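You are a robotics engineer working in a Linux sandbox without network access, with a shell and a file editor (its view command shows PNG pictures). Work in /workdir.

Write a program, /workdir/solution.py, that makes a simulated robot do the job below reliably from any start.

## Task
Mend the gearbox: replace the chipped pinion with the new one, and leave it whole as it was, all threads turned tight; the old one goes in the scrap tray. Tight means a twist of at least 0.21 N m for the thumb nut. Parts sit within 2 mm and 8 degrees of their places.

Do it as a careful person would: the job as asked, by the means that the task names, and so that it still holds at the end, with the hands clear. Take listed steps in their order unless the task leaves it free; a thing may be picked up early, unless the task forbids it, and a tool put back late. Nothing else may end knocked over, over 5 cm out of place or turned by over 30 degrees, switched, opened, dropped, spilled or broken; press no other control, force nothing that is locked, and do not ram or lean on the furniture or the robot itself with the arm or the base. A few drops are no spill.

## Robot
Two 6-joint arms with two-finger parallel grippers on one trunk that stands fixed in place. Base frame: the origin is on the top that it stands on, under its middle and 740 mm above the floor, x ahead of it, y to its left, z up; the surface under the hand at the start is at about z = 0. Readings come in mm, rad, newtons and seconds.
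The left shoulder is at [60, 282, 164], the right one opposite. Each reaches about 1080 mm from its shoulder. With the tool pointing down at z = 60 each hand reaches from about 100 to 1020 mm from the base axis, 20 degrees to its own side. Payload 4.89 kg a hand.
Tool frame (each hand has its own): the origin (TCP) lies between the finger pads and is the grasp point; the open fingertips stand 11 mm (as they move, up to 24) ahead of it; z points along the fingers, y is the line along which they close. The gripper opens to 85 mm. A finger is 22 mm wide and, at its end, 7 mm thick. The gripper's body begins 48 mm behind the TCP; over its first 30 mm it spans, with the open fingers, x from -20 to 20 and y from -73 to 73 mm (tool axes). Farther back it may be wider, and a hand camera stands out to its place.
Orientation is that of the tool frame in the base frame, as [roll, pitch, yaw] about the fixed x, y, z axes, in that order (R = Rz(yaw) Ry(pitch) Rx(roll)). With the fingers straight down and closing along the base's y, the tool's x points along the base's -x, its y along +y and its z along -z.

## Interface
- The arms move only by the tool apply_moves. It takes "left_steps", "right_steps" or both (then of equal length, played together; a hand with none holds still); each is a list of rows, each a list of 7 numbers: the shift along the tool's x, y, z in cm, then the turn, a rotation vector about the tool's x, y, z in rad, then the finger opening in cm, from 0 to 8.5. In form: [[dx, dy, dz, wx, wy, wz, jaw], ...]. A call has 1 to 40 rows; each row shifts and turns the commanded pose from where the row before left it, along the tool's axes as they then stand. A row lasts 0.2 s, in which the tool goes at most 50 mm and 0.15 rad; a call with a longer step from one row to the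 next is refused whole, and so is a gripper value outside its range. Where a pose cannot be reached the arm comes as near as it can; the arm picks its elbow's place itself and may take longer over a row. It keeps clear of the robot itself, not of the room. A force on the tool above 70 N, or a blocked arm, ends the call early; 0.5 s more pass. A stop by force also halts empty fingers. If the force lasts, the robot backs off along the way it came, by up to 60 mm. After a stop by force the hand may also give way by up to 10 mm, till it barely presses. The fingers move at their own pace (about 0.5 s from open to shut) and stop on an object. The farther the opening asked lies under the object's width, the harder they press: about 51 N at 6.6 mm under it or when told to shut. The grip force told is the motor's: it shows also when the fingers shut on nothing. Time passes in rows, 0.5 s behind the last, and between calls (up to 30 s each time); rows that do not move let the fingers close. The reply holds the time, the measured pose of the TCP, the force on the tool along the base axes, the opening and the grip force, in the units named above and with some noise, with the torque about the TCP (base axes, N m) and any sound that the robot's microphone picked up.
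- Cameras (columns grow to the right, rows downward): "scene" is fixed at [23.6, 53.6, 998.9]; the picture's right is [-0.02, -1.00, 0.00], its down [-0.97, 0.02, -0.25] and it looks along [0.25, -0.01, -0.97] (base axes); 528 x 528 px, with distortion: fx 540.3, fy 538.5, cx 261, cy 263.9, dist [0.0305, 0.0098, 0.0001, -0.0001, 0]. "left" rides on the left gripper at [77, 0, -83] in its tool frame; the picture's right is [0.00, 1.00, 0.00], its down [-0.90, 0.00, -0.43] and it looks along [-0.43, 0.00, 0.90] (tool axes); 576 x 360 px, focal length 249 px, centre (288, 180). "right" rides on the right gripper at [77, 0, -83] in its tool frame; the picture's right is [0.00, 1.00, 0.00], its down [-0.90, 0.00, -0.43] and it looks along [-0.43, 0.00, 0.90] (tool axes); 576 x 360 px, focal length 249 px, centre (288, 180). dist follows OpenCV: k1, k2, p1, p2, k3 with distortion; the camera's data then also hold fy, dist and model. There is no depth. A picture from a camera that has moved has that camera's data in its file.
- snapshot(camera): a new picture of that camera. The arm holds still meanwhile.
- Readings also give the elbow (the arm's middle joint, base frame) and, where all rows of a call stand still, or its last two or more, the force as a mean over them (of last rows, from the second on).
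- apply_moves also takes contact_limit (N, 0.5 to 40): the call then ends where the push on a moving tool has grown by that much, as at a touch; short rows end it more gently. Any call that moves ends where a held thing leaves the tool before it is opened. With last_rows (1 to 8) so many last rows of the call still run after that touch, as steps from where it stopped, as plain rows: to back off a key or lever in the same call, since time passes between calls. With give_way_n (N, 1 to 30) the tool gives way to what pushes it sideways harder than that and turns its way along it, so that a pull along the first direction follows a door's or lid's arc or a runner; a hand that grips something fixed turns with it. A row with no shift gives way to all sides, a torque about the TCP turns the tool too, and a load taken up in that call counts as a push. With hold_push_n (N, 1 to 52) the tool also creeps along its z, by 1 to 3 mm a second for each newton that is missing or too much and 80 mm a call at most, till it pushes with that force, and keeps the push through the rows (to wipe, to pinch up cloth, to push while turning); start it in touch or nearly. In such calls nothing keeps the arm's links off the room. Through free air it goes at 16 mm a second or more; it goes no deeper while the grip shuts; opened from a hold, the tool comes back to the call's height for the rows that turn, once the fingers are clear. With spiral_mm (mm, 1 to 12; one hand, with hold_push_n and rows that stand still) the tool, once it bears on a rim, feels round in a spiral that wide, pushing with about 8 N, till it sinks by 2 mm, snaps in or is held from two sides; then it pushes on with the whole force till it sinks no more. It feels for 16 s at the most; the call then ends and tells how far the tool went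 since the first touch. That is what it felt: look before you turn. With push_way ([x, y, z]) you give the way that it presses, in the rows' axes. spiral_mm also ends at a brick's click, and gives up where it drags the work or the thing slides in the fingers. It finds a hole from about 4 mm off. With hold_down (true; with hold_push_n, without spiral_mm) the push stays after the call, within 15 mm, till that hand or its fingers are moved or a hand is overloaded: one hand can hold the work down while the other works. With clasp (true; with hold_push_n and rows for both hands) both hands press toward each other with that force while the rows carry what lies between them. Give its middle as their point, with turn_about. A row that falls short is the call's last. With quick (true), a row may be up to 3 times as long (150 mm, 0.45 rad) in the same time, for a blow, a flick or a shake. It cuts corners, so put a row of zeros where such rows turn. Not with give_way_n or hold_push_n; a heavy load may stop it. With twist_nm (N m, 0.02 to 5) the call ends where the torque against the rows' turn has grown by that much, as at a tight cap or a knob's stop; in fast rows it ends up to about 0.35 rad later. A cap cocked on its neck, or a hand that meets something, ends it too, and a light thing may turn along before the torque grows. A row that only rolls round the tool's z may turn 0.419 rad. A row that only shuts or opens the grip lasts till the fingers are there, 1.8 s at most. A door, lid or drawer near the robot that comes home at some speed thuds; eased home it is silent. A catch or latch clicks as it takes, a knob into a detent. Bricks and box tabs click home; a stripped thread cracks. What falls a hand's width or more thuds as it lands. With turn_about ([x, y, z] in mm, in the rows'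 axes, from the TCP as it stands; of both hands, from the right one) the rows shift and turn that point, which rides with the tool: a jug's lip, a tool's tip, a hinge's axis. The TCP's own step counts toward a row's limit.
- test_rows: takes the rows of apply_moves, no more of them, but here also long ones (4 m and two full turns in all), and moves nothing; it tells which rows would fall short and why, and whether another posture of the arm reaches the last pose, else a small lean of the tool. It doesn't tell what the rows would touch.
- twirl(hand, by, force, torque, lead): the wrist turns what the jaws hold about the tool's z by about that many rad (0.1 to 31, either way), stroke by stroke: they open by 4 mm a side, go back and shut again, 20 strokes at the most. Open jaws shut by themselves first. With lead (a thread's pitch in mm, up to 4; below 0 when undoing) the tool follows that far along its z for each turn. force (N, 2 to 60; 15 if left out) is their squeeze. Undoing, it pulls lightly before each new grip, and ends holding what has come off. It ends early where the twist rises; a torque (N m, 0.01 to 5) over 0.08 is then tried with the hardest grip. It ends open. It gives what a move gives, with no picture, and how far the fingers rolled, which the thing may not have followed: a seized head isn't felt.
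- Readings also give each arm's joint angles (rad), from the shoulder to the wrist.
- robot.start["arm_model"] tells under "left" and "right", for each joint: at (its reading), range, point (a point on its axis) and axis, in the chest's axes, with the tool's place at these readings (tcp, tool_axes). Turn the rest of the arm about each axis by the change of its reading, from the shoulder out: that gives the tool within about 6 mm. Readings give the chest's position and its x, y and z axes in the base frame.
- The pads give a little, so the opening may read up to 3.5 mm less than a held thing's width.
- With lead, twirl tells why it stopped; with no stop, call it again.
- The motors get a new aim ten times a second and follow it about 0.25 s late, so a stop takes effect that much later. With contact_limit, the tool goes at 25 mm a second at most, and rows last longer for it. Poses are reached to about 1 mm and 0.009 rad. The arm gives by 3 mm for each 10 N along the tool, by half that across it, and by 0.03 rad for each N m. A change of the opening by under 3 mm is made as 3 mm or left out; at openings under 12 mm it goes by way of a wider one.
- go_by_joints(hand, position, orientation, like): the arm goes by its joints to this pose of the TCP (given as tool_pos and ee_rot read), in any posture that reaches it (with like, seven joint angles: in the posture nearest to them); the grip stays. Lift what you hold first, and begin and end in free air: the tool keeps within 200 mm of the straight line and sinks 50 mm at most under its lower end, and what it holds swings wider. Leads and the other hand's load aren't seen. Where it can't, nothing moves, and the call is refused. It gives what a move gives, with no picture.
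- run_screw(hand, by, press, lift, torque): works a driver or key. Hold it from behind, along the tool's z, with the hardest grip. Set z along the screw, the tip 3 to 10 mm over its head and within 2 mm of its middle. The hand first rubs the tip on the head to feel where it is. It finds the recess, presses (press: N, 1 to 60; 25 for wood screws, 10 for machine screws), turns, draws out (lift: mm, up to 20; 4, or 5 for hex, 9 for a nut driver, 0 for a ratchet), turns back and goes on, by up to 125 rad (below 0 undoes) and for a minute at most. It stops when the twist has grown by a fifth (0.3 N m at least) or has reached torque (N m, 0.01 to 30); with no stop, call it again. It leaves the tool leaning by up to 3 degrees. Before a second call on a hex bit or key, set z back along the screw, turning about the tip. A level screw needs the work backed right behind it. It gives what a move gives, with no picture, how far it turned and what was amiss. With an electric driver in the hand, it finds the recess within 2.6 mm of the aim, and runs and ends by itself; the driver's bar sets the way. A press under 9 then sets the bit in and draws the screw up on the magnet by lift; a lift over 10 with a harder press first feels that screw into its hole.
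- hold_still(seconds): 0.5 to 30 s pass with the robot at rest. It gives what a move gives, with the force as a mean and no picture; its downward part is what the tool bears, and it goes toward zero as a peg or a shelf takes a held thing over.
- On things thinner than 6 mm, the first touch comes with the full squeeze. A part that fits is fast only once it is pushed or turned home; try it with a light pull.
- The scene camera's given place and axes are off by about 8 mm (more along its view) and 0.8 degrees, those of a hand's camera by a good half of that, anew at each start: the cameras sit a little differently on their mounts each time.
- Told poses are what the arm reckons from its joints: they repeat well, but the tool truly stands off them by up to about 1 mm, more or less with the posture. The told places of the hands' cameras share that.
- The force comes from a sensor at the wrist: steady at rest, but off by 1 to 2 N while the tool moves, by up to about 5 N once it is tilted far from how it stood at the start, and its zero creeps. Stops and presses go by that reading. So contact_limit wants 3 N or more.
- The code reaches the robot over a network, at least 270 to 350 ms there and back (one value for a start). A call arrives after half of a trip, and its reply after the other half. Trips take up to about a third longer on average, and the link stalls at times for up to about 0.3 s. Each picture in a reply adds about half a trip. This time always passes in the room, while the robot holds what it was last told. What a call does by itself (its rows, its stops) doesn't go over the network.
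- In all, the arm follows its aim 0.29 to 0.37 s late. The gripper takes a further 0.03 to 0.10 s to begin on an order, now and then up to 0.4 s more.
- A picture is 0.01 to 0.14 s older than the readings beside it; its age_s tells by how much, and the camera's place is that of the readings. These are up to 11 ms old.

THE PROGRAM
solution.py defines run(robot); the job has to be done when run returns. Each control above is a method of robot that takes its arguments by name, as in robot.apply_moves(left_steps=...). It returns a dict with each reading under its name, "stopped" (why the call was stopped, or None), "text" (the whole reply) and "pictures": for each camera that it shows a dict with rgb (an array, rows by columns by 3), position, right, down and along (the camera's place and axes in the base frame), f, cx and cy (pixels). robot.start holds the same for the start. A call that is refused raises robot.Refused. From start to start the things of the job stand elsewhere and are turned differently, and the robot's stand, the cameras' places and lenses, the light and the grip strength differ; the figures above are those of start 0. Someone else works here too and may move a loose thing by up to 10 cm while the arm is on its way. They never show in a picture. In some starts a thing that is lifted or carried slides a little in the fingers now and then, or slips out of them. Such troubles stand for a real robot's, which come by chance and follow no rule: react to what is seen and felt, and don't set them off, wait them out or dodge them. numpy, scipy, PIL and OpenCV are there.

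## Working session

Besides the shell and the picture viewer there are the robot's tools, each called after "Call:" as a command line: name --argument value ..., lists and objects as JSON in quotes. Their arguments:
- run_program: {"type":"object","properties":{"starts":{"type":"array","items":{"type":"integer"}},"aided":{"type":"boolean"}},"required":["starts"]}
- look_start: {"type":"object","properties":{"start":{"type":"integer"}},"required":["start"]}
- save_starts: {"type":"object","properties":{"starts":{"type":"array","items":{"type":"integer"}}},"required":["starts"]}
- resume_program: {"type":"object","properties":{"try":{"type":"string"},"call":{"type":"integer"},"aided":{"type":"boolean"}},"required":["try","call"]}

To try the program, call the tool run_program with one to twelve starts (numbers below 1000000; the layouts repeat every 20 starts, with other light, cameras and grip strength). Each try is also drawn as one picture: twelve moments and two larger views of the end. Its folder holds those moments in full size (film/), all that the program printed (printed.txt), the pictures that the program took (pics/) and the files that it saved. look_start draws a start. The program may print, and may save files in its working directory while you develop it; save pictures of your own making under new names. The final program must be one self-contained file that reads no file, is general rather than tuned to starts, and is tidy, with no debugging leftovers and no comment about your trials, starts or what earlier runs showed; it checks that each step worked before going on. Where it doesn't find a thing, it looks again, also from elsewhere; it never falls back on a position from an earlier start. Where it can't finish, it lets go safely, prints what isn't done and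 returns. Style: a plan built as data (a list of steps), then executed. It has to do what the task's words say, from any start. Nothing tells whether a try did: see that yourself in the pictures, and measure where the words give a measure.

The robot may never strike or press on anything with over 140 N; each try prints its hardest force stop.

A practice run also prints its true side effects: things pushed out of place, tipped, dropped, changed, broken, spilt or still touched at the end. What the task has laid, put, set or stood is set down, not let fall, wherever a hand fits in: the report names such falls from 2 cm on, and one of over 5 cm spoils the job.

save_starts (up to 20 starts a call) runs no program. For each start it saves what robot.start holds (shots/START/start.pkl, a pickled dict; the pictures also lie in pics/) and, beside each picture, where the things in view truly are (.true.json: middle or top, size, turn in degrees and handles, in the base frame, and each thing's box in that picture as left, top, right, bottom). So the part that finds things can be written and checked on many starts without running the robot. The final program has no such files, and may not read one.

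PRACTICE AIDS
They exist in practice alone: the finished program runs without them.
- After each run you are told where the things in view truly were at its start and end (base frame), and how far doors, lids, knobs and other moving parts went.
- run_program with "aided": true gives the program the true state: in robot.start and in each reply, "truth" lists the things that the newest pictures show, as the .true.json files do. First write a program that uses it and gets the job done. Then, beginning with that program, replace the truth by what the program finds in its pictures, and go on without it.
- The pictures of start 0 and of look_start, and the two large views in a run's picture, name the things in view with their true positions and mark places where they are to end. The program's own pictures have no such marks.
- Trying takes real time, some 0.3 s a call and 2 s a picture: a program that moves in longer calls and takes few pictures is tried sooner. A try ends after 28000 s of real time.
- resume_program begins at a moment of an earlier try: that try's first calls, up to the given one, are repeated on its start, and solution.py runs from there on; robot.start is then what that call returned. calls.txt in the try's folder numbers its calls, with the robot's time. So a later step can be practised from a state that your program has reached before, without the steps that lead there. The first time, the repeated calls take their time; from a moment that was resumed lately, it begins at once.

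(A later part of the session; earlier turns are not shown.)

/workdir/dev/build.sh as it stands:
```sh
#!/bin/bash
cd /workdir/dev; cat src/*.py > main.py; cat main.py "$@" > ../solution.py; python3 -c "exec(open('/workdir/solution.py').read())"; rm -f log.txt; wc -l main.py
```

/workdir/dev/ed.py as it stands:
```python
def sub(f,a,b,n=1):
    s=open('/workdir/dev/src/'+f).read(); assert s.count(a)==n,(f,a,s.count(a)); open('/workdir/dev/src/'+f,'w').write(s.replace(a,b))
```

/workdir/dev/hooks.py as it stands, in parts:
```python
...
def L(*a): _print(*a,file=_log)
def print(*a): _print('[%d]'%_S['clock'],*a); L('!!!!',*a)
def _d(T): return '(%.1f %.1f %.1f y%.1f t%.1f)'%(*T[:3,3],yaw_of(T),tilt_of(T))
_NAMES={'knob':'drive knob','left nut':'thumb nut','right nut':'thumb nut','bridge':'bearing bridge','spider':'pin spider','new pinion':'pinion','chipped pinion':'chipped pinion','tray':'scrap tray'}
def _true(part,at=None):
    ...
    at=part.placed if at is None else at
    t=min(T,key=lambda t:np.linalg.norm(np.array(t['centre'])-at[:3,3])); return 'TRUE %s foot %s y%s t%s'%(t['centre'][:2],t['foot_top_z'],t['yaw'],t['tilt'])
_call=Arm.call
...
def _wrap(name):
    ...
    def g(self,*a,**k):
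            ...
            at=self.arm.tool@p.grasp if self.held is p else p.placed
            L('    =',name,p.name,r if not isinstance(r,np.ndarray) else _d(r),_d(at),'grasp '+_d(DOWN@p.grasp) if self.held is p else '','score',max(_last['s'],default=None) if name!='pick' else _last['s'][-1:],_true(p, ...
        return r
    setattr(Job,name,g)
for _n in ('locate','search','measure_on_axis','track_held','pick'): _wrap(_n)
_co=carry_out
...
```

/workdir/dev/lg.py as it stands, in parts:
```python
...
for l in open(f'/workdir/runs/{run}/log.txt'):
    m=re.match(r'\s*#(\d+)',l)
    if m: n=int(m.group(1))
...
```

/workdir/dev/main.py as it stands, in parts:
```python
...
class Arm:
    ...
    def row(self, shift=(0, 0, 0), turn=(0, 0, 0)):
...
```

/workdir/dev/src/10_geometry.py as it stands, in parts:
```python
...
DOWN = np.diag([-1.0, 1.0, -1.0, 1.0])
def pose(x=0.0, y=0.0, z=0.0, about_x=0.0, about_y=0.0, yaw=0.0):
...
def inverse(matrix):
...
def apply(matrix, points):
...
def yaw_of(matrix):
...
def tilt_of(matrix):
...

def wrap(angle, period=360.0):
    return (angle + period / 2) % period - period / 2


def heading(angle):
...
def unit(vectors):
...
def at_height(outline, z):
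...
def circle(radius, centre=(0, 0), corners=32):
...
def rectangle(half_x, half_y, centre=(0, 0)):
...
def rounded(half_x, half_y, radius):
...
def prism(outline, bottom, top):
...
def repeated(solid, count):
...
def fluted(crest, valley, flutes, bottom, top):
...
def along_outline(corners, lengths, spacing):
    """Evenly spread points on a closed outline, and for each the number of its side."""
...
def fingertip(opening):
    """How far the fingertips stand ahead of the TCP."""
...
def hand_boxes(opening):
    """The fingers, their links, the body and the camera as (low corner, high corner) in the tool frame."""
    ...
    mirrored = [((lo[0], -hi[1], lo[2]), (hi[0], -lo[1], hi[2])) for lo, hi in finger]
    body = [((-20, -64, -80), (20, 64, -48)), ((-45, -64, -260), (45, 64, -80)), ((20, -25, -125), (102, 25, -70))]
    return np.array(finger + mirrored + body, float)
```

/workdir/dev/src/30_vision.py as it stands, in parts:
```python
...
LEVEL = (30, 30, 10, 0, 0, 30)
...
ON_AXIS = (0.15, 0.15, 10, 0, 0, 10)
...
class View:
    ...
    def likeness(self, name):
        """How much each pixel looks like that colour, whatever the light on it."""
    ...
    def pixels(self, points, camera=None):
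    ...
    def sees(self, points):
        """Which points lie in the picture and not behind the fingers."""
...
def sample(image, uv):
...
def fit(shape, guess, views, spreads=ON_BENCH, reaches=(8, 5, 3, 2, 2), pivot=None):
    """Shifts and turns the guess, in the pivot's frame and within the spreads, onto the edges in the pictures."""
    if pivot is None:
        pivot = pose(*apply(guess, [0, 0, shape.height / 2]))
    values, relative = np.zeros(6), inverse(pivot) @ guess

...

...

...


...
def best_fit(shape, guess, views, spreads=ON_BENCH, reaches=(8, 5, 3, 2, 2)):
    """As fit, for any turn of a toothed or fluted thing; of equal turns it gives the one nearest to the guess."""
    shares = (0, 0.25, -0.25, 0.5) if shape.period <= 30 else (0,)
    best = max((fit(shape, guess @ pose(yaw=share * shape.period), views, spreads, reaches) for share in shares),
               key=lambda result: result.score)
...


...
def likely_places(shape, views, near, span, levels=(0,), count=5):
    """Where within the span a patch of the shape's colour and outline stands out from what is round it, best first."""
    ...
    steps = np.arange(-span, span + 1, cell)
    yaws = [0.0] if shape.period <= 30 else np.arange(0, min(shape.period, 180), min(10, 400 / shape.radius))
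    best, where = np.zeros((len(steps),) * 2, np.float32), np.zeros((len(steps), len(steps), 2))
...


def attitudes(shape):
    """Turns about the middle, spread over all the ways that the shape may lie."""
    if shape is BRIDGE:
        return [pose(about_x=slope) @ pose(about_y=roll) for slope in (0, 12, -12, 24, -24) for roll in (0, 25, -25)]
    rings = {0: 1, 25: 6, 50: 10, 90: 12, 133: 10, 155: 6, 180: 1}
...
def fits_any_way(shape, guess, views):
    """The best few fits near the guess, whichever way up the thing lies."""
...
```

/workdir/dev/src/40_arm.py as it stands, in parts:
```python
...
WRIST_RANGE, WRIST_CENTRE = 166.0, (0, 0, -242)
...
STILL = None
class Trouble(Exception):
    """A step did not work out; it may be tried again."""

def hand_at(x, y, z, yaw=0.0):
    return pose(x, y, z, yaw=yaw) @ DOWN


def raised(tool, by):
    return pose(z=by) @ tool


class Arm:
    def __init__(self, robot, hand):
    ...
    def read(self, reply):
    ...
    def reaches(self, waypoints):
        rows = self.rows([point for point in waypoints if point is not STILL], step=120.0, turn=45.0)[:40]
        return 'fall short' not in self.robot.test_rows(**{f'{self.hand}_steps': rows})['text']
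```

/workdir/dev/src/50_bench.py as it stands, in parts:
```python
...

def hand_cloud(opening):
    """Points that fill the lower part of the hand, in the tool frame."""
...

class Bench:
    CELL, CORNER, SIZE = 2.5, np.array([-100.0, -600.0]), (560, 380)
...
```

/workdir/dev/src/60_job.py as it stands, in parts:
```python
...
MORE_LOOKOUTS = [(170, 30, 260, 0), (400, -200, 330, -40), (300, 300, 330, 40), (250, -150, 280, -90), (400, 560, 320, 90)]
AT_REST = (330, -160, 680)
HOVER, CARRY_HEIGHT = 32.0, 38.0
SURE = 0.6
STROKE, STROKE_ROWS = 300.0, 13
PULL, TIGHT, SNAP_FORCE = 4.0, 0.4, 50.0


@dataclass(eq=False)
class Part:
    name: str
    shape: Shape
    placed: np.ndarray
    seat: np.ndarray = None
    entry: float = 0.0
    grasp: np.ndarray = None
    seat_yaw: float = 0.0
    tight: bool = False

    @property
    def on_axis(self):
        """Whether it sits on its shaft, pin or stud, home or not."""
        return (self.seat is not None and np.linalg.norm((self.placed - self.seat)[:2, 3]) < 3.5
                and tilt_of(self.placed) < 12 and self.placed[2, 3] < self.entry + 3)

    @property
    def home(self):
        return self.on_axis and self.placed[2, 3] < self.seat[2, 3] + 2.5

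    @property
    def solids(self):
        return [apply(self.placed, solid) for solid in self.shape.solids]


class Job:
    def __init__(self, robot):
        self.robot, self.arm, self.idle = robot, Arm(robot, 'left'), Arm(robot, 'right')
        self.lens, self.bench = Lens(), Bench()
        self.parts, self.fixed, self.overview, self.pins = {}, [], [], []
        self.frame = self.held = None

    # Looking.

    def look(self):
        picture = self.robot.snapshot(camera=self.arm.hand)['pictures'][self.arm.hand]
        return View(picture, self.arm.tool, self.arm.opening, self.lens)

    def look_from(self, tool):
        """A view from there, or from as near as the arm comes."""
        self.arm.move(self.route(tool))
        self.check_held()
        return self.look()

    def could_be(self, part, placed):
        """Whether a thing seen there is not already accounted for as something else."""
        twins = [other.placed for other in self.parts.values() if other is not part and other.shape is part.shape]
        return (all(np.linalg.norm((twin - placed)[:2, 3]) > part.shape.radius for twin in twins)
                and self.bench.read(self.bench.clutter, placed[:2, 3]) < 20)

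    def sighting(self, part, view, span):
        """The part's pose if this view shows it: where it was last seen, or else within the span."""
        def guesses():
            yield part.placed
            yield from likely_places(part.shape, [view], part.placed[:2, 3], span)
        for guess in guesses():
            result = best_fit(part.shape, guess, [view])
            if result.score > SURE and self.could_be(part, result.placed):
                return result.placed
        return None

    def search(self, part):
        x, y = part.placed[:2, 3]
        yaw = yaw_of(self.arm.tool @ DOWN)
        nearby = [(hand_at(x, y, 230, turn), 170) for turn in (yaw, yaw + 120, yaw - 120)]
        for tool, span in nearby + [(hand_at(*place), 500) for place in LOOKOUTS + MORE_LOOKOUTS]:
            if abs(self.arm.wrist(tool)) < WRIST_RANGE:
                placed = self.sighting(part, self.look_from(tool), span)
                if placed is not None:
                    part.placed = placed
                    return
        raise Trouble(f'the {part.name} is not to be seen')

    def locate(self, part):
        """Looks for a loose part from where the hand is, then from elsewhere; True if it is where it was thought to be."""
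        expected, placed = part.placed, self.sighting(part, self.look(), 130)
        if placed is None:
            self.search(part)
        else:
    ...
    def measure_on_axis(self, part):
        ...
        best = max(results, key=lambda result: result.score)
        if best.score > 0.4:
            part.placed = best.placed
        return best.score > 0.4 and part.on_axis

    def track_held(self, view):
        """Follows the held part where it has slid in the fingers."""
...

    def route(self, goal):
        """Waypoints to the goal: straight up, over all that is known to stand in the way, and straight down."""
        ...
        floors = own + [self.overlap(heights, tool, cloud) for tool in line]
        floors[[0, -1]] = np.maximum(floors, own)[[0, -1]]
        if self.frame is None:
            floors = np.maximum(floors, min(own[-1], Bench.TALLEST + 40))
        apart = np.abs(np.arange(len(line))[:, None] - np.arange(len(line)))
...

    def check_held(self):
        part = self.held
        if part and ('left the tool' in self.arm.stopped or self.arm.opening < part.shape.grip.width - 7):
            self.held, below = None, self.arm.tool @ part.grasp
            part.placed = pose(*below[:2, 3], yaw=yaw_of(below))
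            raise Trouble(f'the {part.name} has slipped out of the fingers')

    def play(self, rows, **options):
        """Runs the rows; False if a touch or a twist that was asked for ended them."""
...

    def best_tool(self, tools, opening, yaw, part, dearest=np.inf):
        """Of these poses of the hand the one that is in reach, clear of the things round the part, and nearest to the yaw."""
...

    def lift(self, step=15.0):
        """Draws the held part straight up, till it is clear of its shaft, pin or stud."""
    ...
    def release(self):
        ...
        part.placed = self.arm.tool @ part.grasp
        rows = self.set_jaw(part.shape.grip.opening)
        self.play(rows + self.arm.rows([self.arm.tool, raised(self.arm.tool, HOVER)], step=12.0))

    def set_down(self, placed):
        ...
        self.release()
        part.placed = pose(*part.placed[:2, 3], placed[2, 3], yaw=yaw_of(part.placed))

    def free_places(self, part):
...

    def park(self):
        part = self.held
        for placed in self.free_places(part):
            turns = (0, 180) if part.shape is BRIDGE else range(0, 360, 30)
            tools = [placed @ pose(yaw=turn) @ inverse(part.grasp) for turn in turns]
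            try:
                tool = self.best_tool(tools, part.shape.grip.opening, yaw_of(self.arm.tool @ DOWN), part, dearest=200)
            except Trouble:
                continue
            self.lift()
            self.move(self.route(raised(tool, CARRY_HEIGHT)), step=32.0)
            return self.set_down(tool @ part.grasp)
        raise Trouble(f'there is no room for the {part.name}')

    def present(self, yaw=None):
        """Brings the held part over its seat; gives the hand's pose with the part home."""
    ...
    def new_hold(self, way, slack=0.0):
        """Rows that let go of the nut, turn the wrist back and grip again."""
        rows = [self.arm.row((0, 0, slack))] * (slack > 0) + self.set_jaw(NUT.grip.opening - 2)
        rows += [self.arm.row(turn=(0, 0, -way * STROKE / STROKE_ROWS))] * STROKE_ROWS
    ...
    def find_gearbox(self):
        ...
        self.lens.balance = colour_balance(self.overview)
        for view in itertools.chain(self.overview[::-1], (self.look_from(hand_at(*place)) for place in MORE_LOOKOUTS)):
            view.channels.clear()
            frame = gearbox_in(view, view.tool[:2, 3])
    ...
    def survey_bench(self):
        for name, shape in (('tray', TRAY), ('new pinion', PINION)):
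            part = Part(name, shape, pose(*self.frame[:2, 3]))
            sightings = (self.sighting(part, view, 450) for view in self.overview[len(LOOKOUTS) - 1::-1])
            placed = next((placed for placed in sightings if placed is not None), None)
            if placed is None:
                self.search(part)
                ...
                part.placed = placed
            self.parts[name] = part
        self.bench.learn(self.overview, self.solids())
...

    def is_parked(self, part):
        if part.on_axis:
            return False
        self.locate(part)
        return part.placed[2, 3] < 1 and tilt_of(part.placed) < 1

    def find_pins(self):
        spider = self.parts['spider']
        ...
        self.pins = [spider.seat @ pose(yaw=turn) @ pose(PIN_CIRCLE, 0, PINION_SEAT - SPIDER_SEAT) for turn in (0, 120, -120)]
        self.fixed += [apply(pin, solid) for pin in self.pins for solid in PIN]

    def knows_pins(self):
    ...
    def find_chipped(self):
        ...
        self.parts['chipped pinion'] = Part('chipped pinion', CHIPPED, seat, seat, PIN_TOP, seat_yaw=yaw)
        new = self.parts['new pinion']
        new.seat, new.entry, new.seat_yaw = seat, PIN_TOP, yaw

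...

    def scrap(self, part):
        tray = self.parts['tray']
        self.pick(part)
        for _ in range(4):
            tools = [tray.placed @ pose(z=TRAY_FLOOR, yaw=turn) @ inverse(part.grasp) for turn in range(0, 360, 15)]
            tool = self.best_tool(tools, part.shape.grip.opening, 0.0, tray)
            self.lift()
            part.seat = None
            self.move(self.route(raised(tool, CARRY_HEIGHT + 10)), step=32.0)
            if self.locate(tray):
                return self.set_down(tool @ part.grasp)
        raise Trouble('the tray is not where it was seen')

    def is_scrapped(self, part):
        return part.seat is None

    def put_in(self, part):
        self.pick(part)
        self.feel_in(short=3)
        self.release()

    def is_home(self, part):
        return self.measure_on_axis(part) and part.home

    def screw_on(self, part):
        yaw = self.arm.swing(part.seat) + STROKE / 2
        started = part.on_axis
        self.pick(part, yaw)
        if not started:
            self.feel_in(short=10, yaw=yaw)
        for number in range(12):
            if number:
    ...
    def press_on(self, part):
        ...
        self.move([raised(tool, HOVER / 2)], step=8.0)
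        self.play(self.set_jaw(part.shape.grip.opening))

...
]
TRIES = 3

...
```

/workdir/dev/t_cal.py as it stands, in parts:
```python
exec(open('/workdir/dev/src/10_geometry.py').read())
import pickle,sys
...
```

```bash
cd /workdir/dev; cp -r src src_before_recovery; python3 - <<'E'
from ed import sub
# geometry
sub('10_geometry.py',"""def wrap(angle, period=360.0):""","""def raised(matrix, by):
    return pose(z=by) @ matrix


def hand_at(x, y, z, yaw=0.0):
    return pose(x, y, z, yaw=yaw) @ DOWN


def wrap(angle, period=360.0):""")
sub('40_arm.py','''def hand_at(x, y, z, yaw=0.0):
    return pose(x, y, z, yaw=yaw) @ DOWN


def raised(tool, by):
    return pose(z=by) @ tool


''','')
sub('10_geometry.py',"((-45, -64, -260), (45, 64, -80)), ((20, -25, -125), (102, 25, -70))]","((-50, -64, -260), (50, 64, -76)), ((20, -28, -128), (106, 28, -66))]")
s=open('src/50_bench.py').read()
a=s.index('def hand_cloud'); b=s.index('class Bench')
cloud=s[a:b]; open('src/50_bench.py','w').write(s[:a]+s[b:])
open('src/10_geometry.py','a').write('''
def hand_cloud(*openings):
    """Points that fill the lower part of the hand, at each of these openings, in the tool frame."""
    grids = []
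    for low, high in np.vstack([hand_boxes(opening) for opening in openings]):
        axes = [np.linspace(a, b, int((b - a) / step) + 2) for a, b, step in zip(low, high, (10, 10, 25))]
        grids.append(np.stack(np.meshgrid(*axes), -1).reshape(-1, 3))
    return np.unique(np.vstack(grids), axis=0)

''')
E
tail -c 900 src/10_geometry.py | cat -A | tail -16 | cut -c1-100
cat > src/20_shapes.py <<'E'

# ---------------------------------------------------------------------------------------------------------------------
# The things of the job, each in its own frame: the origin in the middle of its foot, z up.

FINGER_ROOM = 13.0


@dataclass
class Rim:
    """An edge on the foot (z = 0) or on a face that looks up, inside which a colour channel reads higher than outside."""
    outline: np.ndarray
    z: float
    channel: str


@dataclass
class Grip:
    """How a standing thing is taken: the width between the pads, the TCP's height over the foot, and the yaws that suit."""
    width: float
    height: float
    yaws: range = range(0, 360, 15)


@dataclass
class Pinch:
    """How a fallen thing can be taken: the width between the pads, the point midway, and the hand's yaws and pitches."""
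    width: float
    centre: tuple
    yaws: range = range(0, 360, 15)
    pitches: range = range(-180, 180, 10)

    def tools(self, depth):
        """The hand's poses with the fingertips so far past that point."""
        return [pose(*self.centre, yaw=yaw) @ pose(about_y=pitch) @ hand_at(0, 0, fingertip(self.width) - depth)
                for yaw in self.yaws for pitch in self.pitches]


@dataclass(eq=False)
class Shape:
    """A union of convex solids. Its rests are the tilts at which it may be let go: it stays so or falls onto its foot."""
    channel: str
    period: float
    solids: list
    rims: list = field(default_factory=list)
    grip: Grip = None
    pinches: list = None
    rests: tuple = (0,)
    outlined: bool = True
    foot_channel: str = None
    walls: list = None

    def __post_init__(self):
        self.corners = np.vstack(self.solids)
        self.height, self.radius = self.corners[:, 2].max(), np.linalg.norm(self.corners[:, :2], axis=1).max()
        self.middle = np.array([0, 0, self.height / 2])
        hull = cv2.convexHull(self.corners[:, :2].astype(np.float32))[:, 0]
        outline = along_outline(hull, np.linalg.norm(np.roll(hull, -1, 0) - hull, axis=1), 8.0)[0]
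        self.cloud = prism(np.vstack([outline, outline / 2, [[0, 0]]]), 0, self.height)

    @property
    def round(self):
        return self.period <= 30

    def lowest(self, placed):
        return apply(placed, self.corners)[:, 2].min()


def hole(radius, z, centre=(0, 0), channel='dark'):
    return Rim(circle(radius, centre, 20), z, channel)


def pinion(channel, rims):
    flanks = [[19, -2.1], [22.3, -2], [24.8, -0.8], [24.8, 0.8], [22.3, 2], [19, 2.1]]
    tooth = np.vstack([prism(flanks, 2.5, 12.5), prism([[19, 0], [24.7, 0]], 0, 14)])
    return Shape(channel, 20, [prism(circle(19.3), 0, 14), prism(circle(11), 14, 28), *repeated(tooth, 18)], [*rims, hole(5, 0)],
                 Grip(21.5, 39.5), [Pinch(49.0, (0, 0, 7.5))], (0, 15, 30, 45, 136, 180))


PIN_CIRCLE, POST_DISTANCE = 37.5, 95.0
POSTS = [(0, POST_DISTANCE), (0, -POST_DISTANCE)]
PINION_SEAT, SPIDER_SEAT, BRIDGE_SEAT, NUT_SEAT, KNOB_SEAT = 16.0, 44.0, 66.0, 76.0, 80.0
PIN_TOP, STUD_TOP, SHAFT_TOP, TRAY_FLOOR = 56.0, 90.0, 92.0, 4.0
THREAD_PITCH = 1.25

PLATE = Shape('blue', 180, [prism(rectangle(88.2, 125.2), 0, 16)], [Rim(rectangle(88.2, 125.2), 16, 'blue')], outlined=False)
HOUSING = [*PLATE.solids, prism(circle(75), 0, 34), prism(circle(6), 0, SHAFT_TOP),
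           *(prism(circle(11, post), 0, BRIDGE_SEAT) for post in POSTS), *(prism(circle(4, post), 0, STUD_TOP) for post in POSTS)]
PIN = [prism(circle(4.5), 0, PIN_TOP - PINION_SEAT)]
KNOB = Shape('yellow', 22.5, [prism(circle(11), 0, 12.5), *fluted(20.9, 19.5, 16, 12.5, 28)], [hole(2, 28), hole(5, 0)],
             Grip(41.5, 26), [Pinch(41.5, (0, 0, 20))], (0, 10, 18, 47, 90, 180))
NUT = Shape('green', 30, [prism(circle(8), 0, 7.4), *fluted(14.9, 14, 12, 7.4, 21)],
            [hole(4.4, 21), hole(4.5, 0), hole(9, 0, channel='brown')],
            Grip(29.5, 26), [Pinch(29.5, (0, 0, 14.5))], (0, 10, 18, 90, 180), foot_channel='brown')
BRIDGE = Shape('light', 180, [prism(rectangle(15, 110), 0, 10)],
               [Rim(rectangle(15.1, 110.1), 10, 'light'), hole(7.5, 10), *(hole(5.5, 10, post) for post in POSTS)],
               Grip(30, 24.5, range(90, 360, 180)),
               [Pinch(30, (0, y, 7), range(90, 360, 180), range(-30, 31, 15)) for y in (0, 25, -25)], outlined=False)
SPIDER = Shape('red', 120, [prism(circle(13.9), 0, 20), *repeated(prism(circle(9.1, (PIN_CIRCLE, 0), 20), 0, 6.5), 3),
                            *repeated(prism(rectangle(12, 4.75, (20, 0)), 0.5, 6), 3)],
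               [hole(6.6, 20), hole(6.6, 0)], Grip(28, 31, range(0, 360, 60)),
               [Pinch(28, (0, 0, 17.5), range(0, 360, 60), range(1)),
                *(Pinch(18.2, (*heading(arm) * PIN_CIRCLE, 3.5), range(arm, arm + 360, 180)) for arm in (0, 120, 240))],
               (0, 15, 30, 45, 60, 68, 180))
PINION = pinion('cream', [hole(6.5, 28, channel='yellow'), hole(5, 28, channel='blue')])
CHIPPED = pinion('brown', [hole(5, 28)])
TRAY = Shape('red', 180, [np.vstack([at_height(rounded(59, 49, 7), 0), at_height(rounded(60, 50, 7), 30)])],
             walls=[prism(rectangle(60, 50), 0, TRAY_FLOOR), *repeated(prism(rectangle(3, 50, (57, 0)), 0, 30), 2),
                    *repeated(prism(rectangle(60, 3, (0, 47)), 0, 30), 2)])

E
python3 - <<'E'
from ed import sub
sub('30_vision.py',"pivot = pose(*apply(guess, [0, 0, shape.height / 2]))","pivot = pose(*apply(guess, shape.middle))")
sub('30_vision.py',"if shape.period <= 30 else (0,)\n    best","if shape.round else (0,)\n    best")
sub('30_vision.py',"[0.0] if shape.period <= 30 else","[0.0] if shape.round else")
sub('30_vision.py',"""    if shape is BRIDGE:
        return [pose(about_x""","""    if shape is TRAY:
        return [pose()]
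    if shape is BRIDGE:
        return [pose(about_x""")
E
cat > /tmp/new_job.py <<'E'
from ed import sub
s=open('src/60_job.py').read()
def between(a,b,new):
    global s
    i=s.index(a); j=s.index(b,i); s=s[:i]+new+s[j:]
def rep(a,b,n=1):
    global s
    assert s.count(a)==n,(a,s.count(a)); s=s.replace(a,b)

between('@dataclass(eq=False)\nclass Part','class Job:','''@dataclass(eq=False)
class Part:
    name: str
    shape: Shape
    placed: np.ndarray
    seat: np.ndarray = None
    entry: float = 0.0
    seat_yaw: float = 0.0
    grasp: np.ndarray = None
    width: float = 0.0
    lost: bool = False
    tight: bool = False

    @property
    def on_axis(self):
        """Whether it sits on its shaft, pin or stud, home or not."""
        if self.lost or self.seat is None:
            return False
        off = inverse(self.seat) @ self.placed
        return (np.linalg.norm(off[:2, 3]) < 3.5 and tilt_of(off) < 12 and self.placed[2, 3] < self.entry + 3
                and (self.shape.round or abs(wrap(yaw_of(off), self.shape.period)) < 8))

    @property
    def home(self):
        return self.on_axis and self.placed[2, 3] < self.seat[2, 3] + 2.5

    @property
    def stands(self):
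        """Whether it stands on its foot on the bench."""
        return not self.lost and self.placed[2, 3] < 3 and tilt_of(self.placed) < 7

    @property
    def middle(self):
        return apply(self.placed, self.shape.middle)

    @property
    def solids(self):
        return [apply(self.placed, solid) for solid in self.shape.walls or self.shape.solids]


def lean_of(tool):
    return tilt_of(tool @ DOWN)


def by_yaw(tools, yaw):
    """The poses of the hand, each with how far it is turned from that yaw as its cost."""
    return [(abs(wrap(yaw_of(tool @ DOWN) - yaw)), tool) for tool in tools]


def best_rest(shape, grasp, hand):
    """How a thing that is held so is best left on a flat top, the nearer to upright the better: (cost, its pose)."""
    closing, options = unit(inverse(grasp)[:2, 1]), []
    for tilt, way in itertools.product(shape.rests, (1, -1)):
        turned = pose(0, 0, 0, *way * tilt * closing)
        placed = raised(turned, -shape.lowest(turned))
        tool = placed @ inverse(grasp)
        fall = max(0, -(hand @ tool[2, :3]).min() - tool[2, 3])
        options.append((tilt + 10 * fall + 0.1 * lean_of(tool) + 30 * max(0, lean_of(tool) - STEEPEST_LEAN), raised(placed, fall)))
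    return min(options, key=lambda option: option[0])


''')
rep("HOVER, CARRY_HEIGHT = 32.0, 38.0","HOVER, CARRY_HEIGHT, STEEPEST_LEAN = 32.0, 38.0, 62.0")

between('    def look_from(self, tool):','    def track_held','''    def look_from(self, tool):
        """A view from there, from higher up if something is in the way, or from as near as the arm comes."""
        self.arm.move(self.route(self.above_all(tool)))
        self.check_held()
        return self.look()

    def look_at(self, place, height, wrist):
        """A view of that place from above with the wrist so turned; from farther off where the hand does not reach."""
        away = unit(OPEN_GROUND - place[:2])
        for distance in (0, 50, 100, 170):
            x, y, z = *(place[:2] + distance * away), height + distance / 2
            tool = self.above_all(hand_at(x, y, z, self.arm.swing(hand_at(x, y, z)) + wrist))
            if self.arm.reaches(self.route(tool)):
                return self.look_from(tool)
        return self.look()

    def overviews(self):
        """The wide views taken so far, and then new ones."""
        yield from self.overview[len(LOOKOUTS) - 1::-1]
        for place in MORE_LOOKOUTS:
            yield self.look_from(hand_at(*place))

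    def could_be(self, part, placed):
        """Whether a thing seen there is not already accounted for as something else."""
        middle = apply(placed, part.shape.middle)
        twins = [other for other in self.parts.values() if other is not part and other.shape is part.shape]
        return (all(np.linalg.norm(twin.middle - middle) > 0.8 * part.shape.radius for twin in twins)
                and self.bench.read(self.bench.clutter, middle) < 30)

    def sight(self, part, view, span):
        """Looks in this view for the part standing where it was last seen, or else within the span; True if it is found."""
        def guesses():
            yield part.placed
            yield from likely_places(part.shape, [view], part.placed[:2, 3], span)
        for guess in guesses():
            result = best_fit(part.shape, guess, [view])
            if result.score > SURE and self.could_be(part, result.placed):
                part.placed = result.placed
                return True
        return False

    def examine(self, part, place):
        """Looks closely from three sides whether the part lies about there, whichever way up; True if it does."""
        shape, heights = part.shape, self.bench.heights(self.solids(without=part), margin=3)
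        views = [self.look_at(place, 135 + 0.7 * shape.radius, wrist) for wrist in (-120, 0, 120)]
        ground = self.bench.read(heights, place + np.vstack([circle(40), circle(90), [(0, 0)]])).max()
        guesses = likely_places(shape, views, place, 60 + shape.radius, np.arange(0, min(ground, SHAFT_TOP) + 6, 10))

        def merit(result):
            lowest, support = shape.lowest(result.placed), self.bench.read(heights, apply(result.placed, shape.cloud)).max()
            return self.could_be(part, result.placed) * (result.score - 0.04 * max(0, -lowest - 1.5, lowest - support - 2))
        for guess in [guess for guess in guesses if self.could_be(part, guess)][:3]:
            best = max(fits_any_way(shape, guess, views), key=merit)
            if merit(best) > SURE:
                part.placed, part.lost = best.placed, False
                if part.on_axis:
                    self.measure_on_axis(part)
                elif part.stands:
                    part.placed = best_fit(shape, pose(*best.placed[:2, 3], yaw=yaw_of(best.placed)), views).placed
                return True
        return False

    def suspects(self, part):
        """Places where the part may be: its last one, its seat, and any patch of its colour on the bench."""
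        last = part.middle[:2]
        yield last
        views = itertools.chain((self.look_at(place, 260, wrist) for place in (last, self.frame[:2, 3]) for wrist in (-90, 90)),
                                (self.look_from(hand_at(*place)) for place in LOOKOUTS + MORE_LOOKOUTS))
        for view in views:
            guesses = likely_places(part.shape, [view], view.tool[:2, 3], 400, count=8)
            yield from [guess[:2, 3] for guess in guesses if self.could_be(part, guess)][:2]
        yield self.frame[:2, 3]

    def search(self, part):
        part.lost, examined = True, []
        if not self.held:
            self.arm.jaw = 85.0
        for place in self.suspects(part):
            if all(np.linalg.norm(place - other) > 40 for other in examined):
                examined.append(place)
                if self.examine(part, place):
                    return
        raise Trouble(f'the {part.name} is not to be seen')

    def locate(self, part):
        """Looks for a standing part from where the hand is, then from elsewhere; True if it is where it was thought to be."""
        expected = part.placed
        if part.lost or not self.sight(part, self.look(), 130):
            self.search(part)
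            return False
        points = [part.shape.middle] if part.shape.round else part.shape.cloud
        return np.linalg.norm(apply(part.placed, points) - apply(expected, points), axis=1).max() < 4

    def measure_on_axis(self, part):
        """Looks how high the part sits on its shaft, pin or stud; False if it is not seen there."""
        view = self.look()
        spreads = LEVEL if part.shape is BRIDGE else ON_AXIS
        results = [best_fit(part.shape, raised(part.seat, height), [view], spreads)
                   for height in np.arange(0, part.entry - part.seat[2, 3] + 1, 6)]
        best = max(results, key=lambda result: result.score)
        part.lost = best.score < 0.4
        if not part.lost:
            part.placed = raised(best.placed, max(0, part.seat[2, 3] - best.placed[2, 3]))
        return part.on_axis

''')
rep("AT_REST = (330, -160, 680)","AT_REST, OPEN_GROUND = (330, -160, 680), np.array([330.0, 60.0])")

between('    def route(self, goal):','        floors[[0, -1]]','''    def floors(self, tools):
        """For each pose of the hand, the height at which the arm and its load are well clear of all that is known."""
        cloud = hand_cloud(self.arm.jaw, self.arm.opening)
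        if self.held:
            cloud = np.vstack([cloud, apply(self.held.grasp, self.held.shape.cloud)])
        heights = np.maximum(self.bench.heights(self.solids(), margin=12) + 11, CARRY_HEIGHT)
        return np.array([tool[2, 3] + self.overlap(heights, tool, cloud) for tool in tools])

    def above_all(self, tool):
        return raised(tool, max(0, self.floors([tool])[0] - tool[2, 3]))

    def route(self, goal):
        """Waypoints to the goal: straight up, over all that is known to stand in the way, and straight down."""
        line = [self.arm.aim, *self.arm.between(self.arm.aim, goal, step=15.0)]
        own, floors = np.array([tool[2, 3] for tool in line]), self.floors(line)
''')
rep("        if self.frame is None:\n            floors","        if not self.bench.bare.any():\n            floors")

between('    def check_held(self):','    def play(','''    def check_held(self):
        part = self.held
        if part and ('left the tool' in self.arm.stopped or self.arm.opening < part.width - 7):
            self.held, part.placed, part.lost = None, pose(*self.arm.tool[:2, 3]), True
            raise Trouble(f'the {part.name} has slipped out of the fingers')

''')

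between('    def best_tool(','    def lift(','''    def best_tool(self, options, width, without, dearest=1000):
        """Of these (cost, pose of the hand) the cheapest pose that is in reach and clear of the things about, or None."""
        cloud = hand_cloud(width, width + FINGER_ROOM)
        layers = [self.bench.heights(self.solids(without), margin) for margin in (0, 5, 12)]

        def full_cost(cost, tool):
            points = np.vstack([apply(tool, cloud), apply(tool @ pose(z=-HOVER / 2), cloud), self.arm.links(tool)])
            return cost + np.dot([self.bench.overlap(layer, points) > 0.5 for layer in layers], (1000, 150, 50))
        options = [(full_cost(cost, tool), tool) for cost, tool in options if abs(self.arm.wrist(tool)) < WRIST_RANGE]
        for cost, tool in sorted(options, key=lambda option: option[0])[:60]:
            if cost < dearest and self.arm.reaches(self.route(tool)):
                return tool
        return None

    # Picking up and putting down.

    def approach(self, part, yaw):
        """Brings the open fingers over the part, which is first sought or stood up if need be; gives the pose to grip it in."""
        grip = part.shape.grip
        for _ in range(8):
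            if part.lost:
                self.search(part)
            self.arm.jaw, expected = grip.width + FINGER_ROOM, part.placed
            if part.on_axis:
                tool = expected @ hand_at(0, 0, grip.height, yaw - yaw_of(expected))
                self.move(self.route(raised(tool, HOVER / 2)))
                return tool
            tools = [expected @ hand_at(0, 0, grip.height, turn) for turn in grip.yaws] if part.stands else []
            as_before = 0.0 if part.grasp is None else yaw_of(expected @ inverse(part.grasp) @ DOWN)
            tool = self.best_tool(by_yaw(tools, as_before), grip.width, part)
            if tool is None:
                self.stand_up(part)
                continue
            self.move(self.route(raised(tool, HOVER)))
            if self.locate(part):
                return (pose(*(part.placed - expected)[:3, 3]) if part.shape.round else part.placed @ inverse(expected)) @ tool
        raise Trouble(f'the {part.name} does not stand ready')

    def seize(self, part, tool, width):
        """Feels the open fingers down beside the part and shuts them."""
        self.move([tool @ pose(z=-HOVER / 2), STILL, tool], step=4.0, contact_limit=5)
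        down = np.linalg.norm((self.arm.tool - tool)[:3, 3]) < 3.5
        if down:
            self.play(self.set_jaw(0.0))
        if not down or abs(self.arm.opening + 1 - width) > 4:
            part.lost = True
            raise Trouble(f'the fingers have not got the {part.name}')
        seen = fit(part.shape, part.placed, [self.look()], reaches=(4, 3, 2, 2))
        if seen.score > SURE and np.linalg.norm((seen.placed - part.placed)[:2, 3]) < (1.5 if part.on_axis else 6):
            part.placed = seen.placed
        self.held, part.grasp, part.width = part, inverse(self.arm.tool) @ part.placed, width

    def pick(self, part, yaw=None):
        self.seize(part, self.approach(part, part.seat_yaw if yaw is None else yaw), part.shape.grip.width)

    def stand_up(self, part):
        """Takes the part as it lies and leaves it on the free bench, turned as far toward upright as the hand can."""
        ways = {}
        for pinch, depth in itertools.product(part.shape.pinches, (10, 5)):
            hand = hand_cloud(pinch.width)
            for hold in pinch.tools(depth):
                tool = part.placed @ hold
                if lean_of(tool) < STEEPEST_LEAN and abs(tool[2, 1]) < 0.45:
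                    cost = (3 * best_rest(part.shape, inverse(hold), hand)[0] + 0.3 * lean_of(tool) + 150 * abs(tool[2, 1])
                            - 3 * depth + 0.5 * np.hypot(*pinch.centre[:2]))
                    ways.setdefault(pinch.width, []).append((cost, tool))
        for width, options in ways.items():
            tool = self.best_tool(options, width, part)
            if tool is not None:
                self.arm.jaw = width + FINGER_ROOM
                self.move(self.route(raised(tool @ pose(z=-HOVER / 2), HOVER / 2)))
                self.seize(part, tool, width)
                part.lost = True
                return self.park()
        part.lost = True
        raise Trouble(f'the hand does not get at the {part.name}')

''')
rep("rows = self.set_jaw(part.shape.grip.opening)\n","rows = self.set_jaw(part.width + FINGER_ROOM)\n")
rep("        part.placed = pose(*part.placed[:2, 3], placed[2, 3], yaw=yaw_of(part.placed))\n","        part.placed = pose(*part.middle[:2], placed[2, 3], yaw=yaw_of(part.placed))\n")
between('    def park(self):','    def present(','''    def park(self):
        part = self.held
        resting = best_rest(part.shape, part.grasp, hand_cloud(part.width))[1]
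        for placed in self.free_places(part):
            turns = (0, 180) if part.shape is BRIDGE else range(0, 360, 30)
            tools = [placed @ pose(yaw=turn) @ resting @ inverse(part.grasp) for turn in turns]
            tool = self.best_tool(by_yaw(tools, yaw_of(self.arm.tool @ DOWN)), part.width, part, dearest=400)
            if tool is not None:
                self.lift()
                self.move(self.route(raised(tool, CARRY_HEIGHT)), step=32.0)
                return self.set_down(tool @ part.grasp)
        raise Trouble(f'there is no room for the {part.name}')

''')
rep("self.set_jaw(NUT.grip.opening - 2)","self.set_jaw(NUT.grip.width + FINGER_ROOM - 2)")
rep("        for view in itertools.chain(self.overview[::-1], (self.look_from(hand_at(*place)) for place in MORE_LOOKOUTS)):\n","        for view in self.overviews():\n")
between("            part = Part(name, shape, pose(*self.frame[:2, 3]))","            self.parts[name] = part",'''            part = Part(name, shape, pose(*self.frame[:2, 3]))
            if not any(self.sight(part, view, 450) for view in self.overviews()):
                raise Trouble(f'the {name} is not to be seen')
''')
between("    def is_parked(self, part):","    def find_pins",'''    def is_parked(self, part):
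        if not part.on_axis:
            self.locate(part)
        return part.stands

''')
rep("        self.fixed += [apply(pin, solid) for pin in self.pins for solid in PIN]\n","        self.fixed += [apply(pin, solid) for pin in self.pins for solid in PIN + PINION.solids[1:2]]\n")
rep("        new = self.parts['new pinion']\n","        self.parts.update({f'pinion {k}': Part('sound pinion', PINION, self.pins[k]) for k in order[:2]})\n        new = self.parts['new pinion']\n")
between("    def scrap(self, part):","    def put_in",'''    def scrap(self, part):
        tray = self.parts['tray']
        if part.lost and self.is_scrapped(part):
            return
        self.pick(part)
        for _ in range(4):
            tools = [tray.placed @ pose(z=TRAY_FLOOR, yaw=turn) @ inverse(part.grasp) for turn in range(0, 360, 15)]
            tool = self.best_tool(by_yaw(tools, 0.0), part.width, tray)
            if tool is None:
                raise Trouble('the hand does not reach the tray')
            self.lift()
            self.move(self.route(raised(tool, CARRY_HEIGHT + 10)), step=32.0)
            if self.locate(tray):
                return self.set_down(tool @ part.grasp)
        raise Trouble('the tray is not where it was seen')

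    def is_scrapped(self, part):
        """Whether something covers a pinion's share of the tray's red floor."""
        tray = self.parts['tray']
        view = self.look_at(tray.middle, 150, self.arm.wrist(self.arm.tool))
        if not self.sight(tray, view, 130):
            self.search(tray)
            view = self.look()
        floor = apply(tray.placed, np.mgrid[-50:51:2, -40:41:2, 8:9].reshape(3, -1).T)
        redness = sample(view.likeness('red'), view.pixels(floor[view.sees(floor)])[None])
        part.lost = np.mean(redness < 0.4 * np.percentile(redness, 80)) < 0.08
        if not part.lost:
            part.placed = tray.placed
        return not part.lost

''')
rep("""        started = part.on_axis
        self.pick(part, yaw)
        if not started:
""","""        self.pick(part, yaw)
        if not part.on_axis:
""")
rep("self.play(self.set_jaw(part.shape.grip.opening))","self.play(self.set_jaw(part.width + FINGER_ROOM))")
rep("PULL, TIGHT, SNAP_FORCE = 4.0, 0.4, 50.0","PULL, TIGHT, SNAP_FORCE = 4.0, 0.4, 52.0")
rep("TRIES = 3","TRIES = 4")
open('src/60_job.py','w').write(s)
sub('40_arm.py',"""        rows = self.rows([point for point in waypoints if point is not STILL], step=120.0, turn=45.0)[:40]
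""","""        stops = [point for point in waypoints[::-3][::-1] if point is not STILL]
        rows = self.rows(stops, step=120.0, turn=45.0)[:40]
""")
E
PYTHONPATH=. python3 /tmp/new_job.py; grep -n "opening\b" src/60_job.py | cut -c1-170; ./build.sh
```

```text
    ((-8, inner, tip - 38), (8, inner + 13, tip - 12)),$
              ((-14, inner + 2, tip - 55), (14, inner + 24, tip - 36)),$
              ((-20, inner + 4, -80), (20, inner + 32, tip - 50))]$
    mirrored = [((lo[0], -hi[1], lo[2]), (hi[0], -lo[1], hi[2])) for lo, hi in finger]$
    body = [((-20, -64, -80), (20, 64, -48)), ((-50, -64, -260), (50, 64, -76)), ((20, -28, -128), (
    return np.array(finger + mirrored + body, float)$
$
$
def hand_cloud(*openings):$
    """Points that fill the lower part of the hand, at each of these openings, in the tool frame."""
    grids = []$
    for low, high in np.vstack([hand_boxes(opening) for opening in openings]):$
        axes = [np.linspace(a, b, int((b - a) / step) + 2) for a, b, step in zip(low, high, (10, 10,
        grids.append(np.stack(np.meshgrid(*axes), -1).reshape(-1, 3))$
    return np.unique(np.vstack(grids), axis=0)$
$
86:        return View(picture, self.arm.tool, self.arm.opening, self.lens)
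196:        expected, pads = tool @ part.grasp, tool @ pose(z=fingertip(self.arm.opening) - 8)
213:        cloud = hand_cloud(self.arm.jaw, self.arm.opening)
238:        if part and ('left the tool' in self.arm.stopped or self.arm.opening < part.width - 7):
253:    def set_jaw(self, opening):
254:        """The row that takes the fingers to this opening."""
255:        self.arm.jaw = opening
302:        if not down or abs(self.arm.opening + 1 - width) > 4:
642:            self.arm.play(self.set_jaw(min(85.0, max(self.arm.jaw, self.arm.opening + 10))))
1376 main.py
```

```bash
cd /workdir/dev; python3 - <<'E'
from ed import sub
sub('60_job.py',"""        part.lost = best.score < 0.4
        if not part.lost:
            part.placed = raised(best.placed, max(0, part.seat[2, 3] - best.placed[2, 3]))
        return part.on_axis
""","""        if best.score > 0.4:
            part.placed = raised(best.placed, max(0, part.seat[2, 3] - best.placed[2, 3]))
        return best.score > 0.4
""")
sub('60_job.py',"""        return self.measure_on_axis(part) and part.home
""","""        part.lost = not self.measure_on_axis(part)
        return part.home
""")
sub('60_job.py',"part, dearest=400)","part, dearest=200)")
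s=open('hooks.py').read()
s=s.replace("for _n in ('locate','search','measure_on_axis','track_held','pick')","for _n in ('locate','examine','measure_on_axis','track_held','seize','is_scrapped')").replace("name!='pick'","name!='seize'")
s=s.replace("L('    =',name,p.name,r if not isinstance(r,np.ndarray) else _d(r),_d(at),","L('    =',name,p.name,r if not isinstance(r,np.ndarray) else _d(r),_d(at),'mid',apply(at,p.shape.middle),")
s=s.replace("return 'TRUE %s foot %s y%s t%s'%(t['centre'][:2],t['foot_top_z'],t['yaw'],t['tilt'])","return 'TRUE %s y%s t%s'%(t['centre'],t['yaw'],t['tilt'])")
s=s.replace("np.array(t['centre'])-at[:3,3]","np.array(t['centre'])-apply(at,part.shape.middle)")
s=s.replace("def print(*a): _print('[%d]'%_S['clock'],*a); L('!!!!',*a)","def print(*a):\n    if 'slipped' not in str(a) or not _S.pop('quiet',0): _print('[%d]'%_S['clock'],*a)\n    L('!!!!',*a)")
open('hooks.py','w').write(s)
E
cat > x3.py <<'E'

# ---- deliberate drops during carries
_mv=Job.move; _R={}
def _move(self,waypoints,step=40.0,**o):
    if 'rng' not in _R: _R['rng']=np.random.default_rng(int(abs(self.robot.start['left_tool_pos'][0]*1000+self.robot.start['right_tool_pos'][1]*77))+SEED); _R['done']=set()
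    rng=_R['rng']; p=self.held
    if p and step==32.0 and not p.lost and _S['step'] not in _R['done'] and len(waypoints)>3:
        _R['done'].add(_S['step'])
        if rng.random()<P_DROP:
            W=[w for w in waypoints if w is not None]; k=rng.integers(1,len(W)-1); t=W[k]
            lean=rng.uniform(0,50) if p.shape is not BRIDGE else rng.uniform(0,10)
            t=self.above_all(raised(t,rng.uniform(0,25))@pose(about_y=-lean if rng.random()<.7 else lean*.6))
            if self.arm.reaches(self.route(t)):
                _mv(self,self.route(t),step); self.arm.jaw=p.width+25; v=rng.uniform(-12,12,2)
                self.arm.play([self.arm.row((*v,0))]*2+[self.arm.row()]*3); L('DROPPED',p.name,_d(t@DOWN)); _S['quiet']=1
                self.arm.stopped='left the tool'; self.check_held()
    return _mv(self,waypoints,step,**o)
Job.move=_move
P_DROP,SEED=0.45,0
E
cat > ev.py <<'E'
#!/usr/bin/env python3
"""ev.py run... : events of the runs"""
import sys,re,glob
for run in sys.argv[1:]:
  for f in sorted(glob.glob(f'/workdir/runs/{run}*/log.txt')):
    print('==',f.split('/')[-2]); n=0; on=False
    for l in open(f):
        m=re.match(r'\s*#(\d+)',l)
        if m: n=int(m.group(1))
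        l=re.sub(r'\s+',' ',l).strip().replace('.0,',',').replace('.0]',']').replace('[ ','[').replace(' ]',']')
        if l.startswith('= examine'):
            m=re.match(r'= examine (.*?) (True|False) \(.* t([\d.]+)\) mid (\[.*?\]).*score (\S+) ?(.*)',l)
            print(' #%d ex'%n,m.group(1),'t%.0f'%float(m.group(3))+' '+m.group(4) if m.group(2)=='True' else 'NO',m.group(5),re.sub(r' y\S+','',m.group(6)))
        elif l.startswith('!!!!') and 'slipped' in l and on: on=False
        elif l.startswith('DROPPED'): on=True; print(' #%d'%n,re.sub(r'\.\d','',l))
        elif l.startswith(('!!!!','Traceback')) or 'Error' in l: print(' #%d'%n,l[:170])
E
chmod +x ev.py; ./build.sh hooks.py x3.py
```

```text
1376 main.py
```

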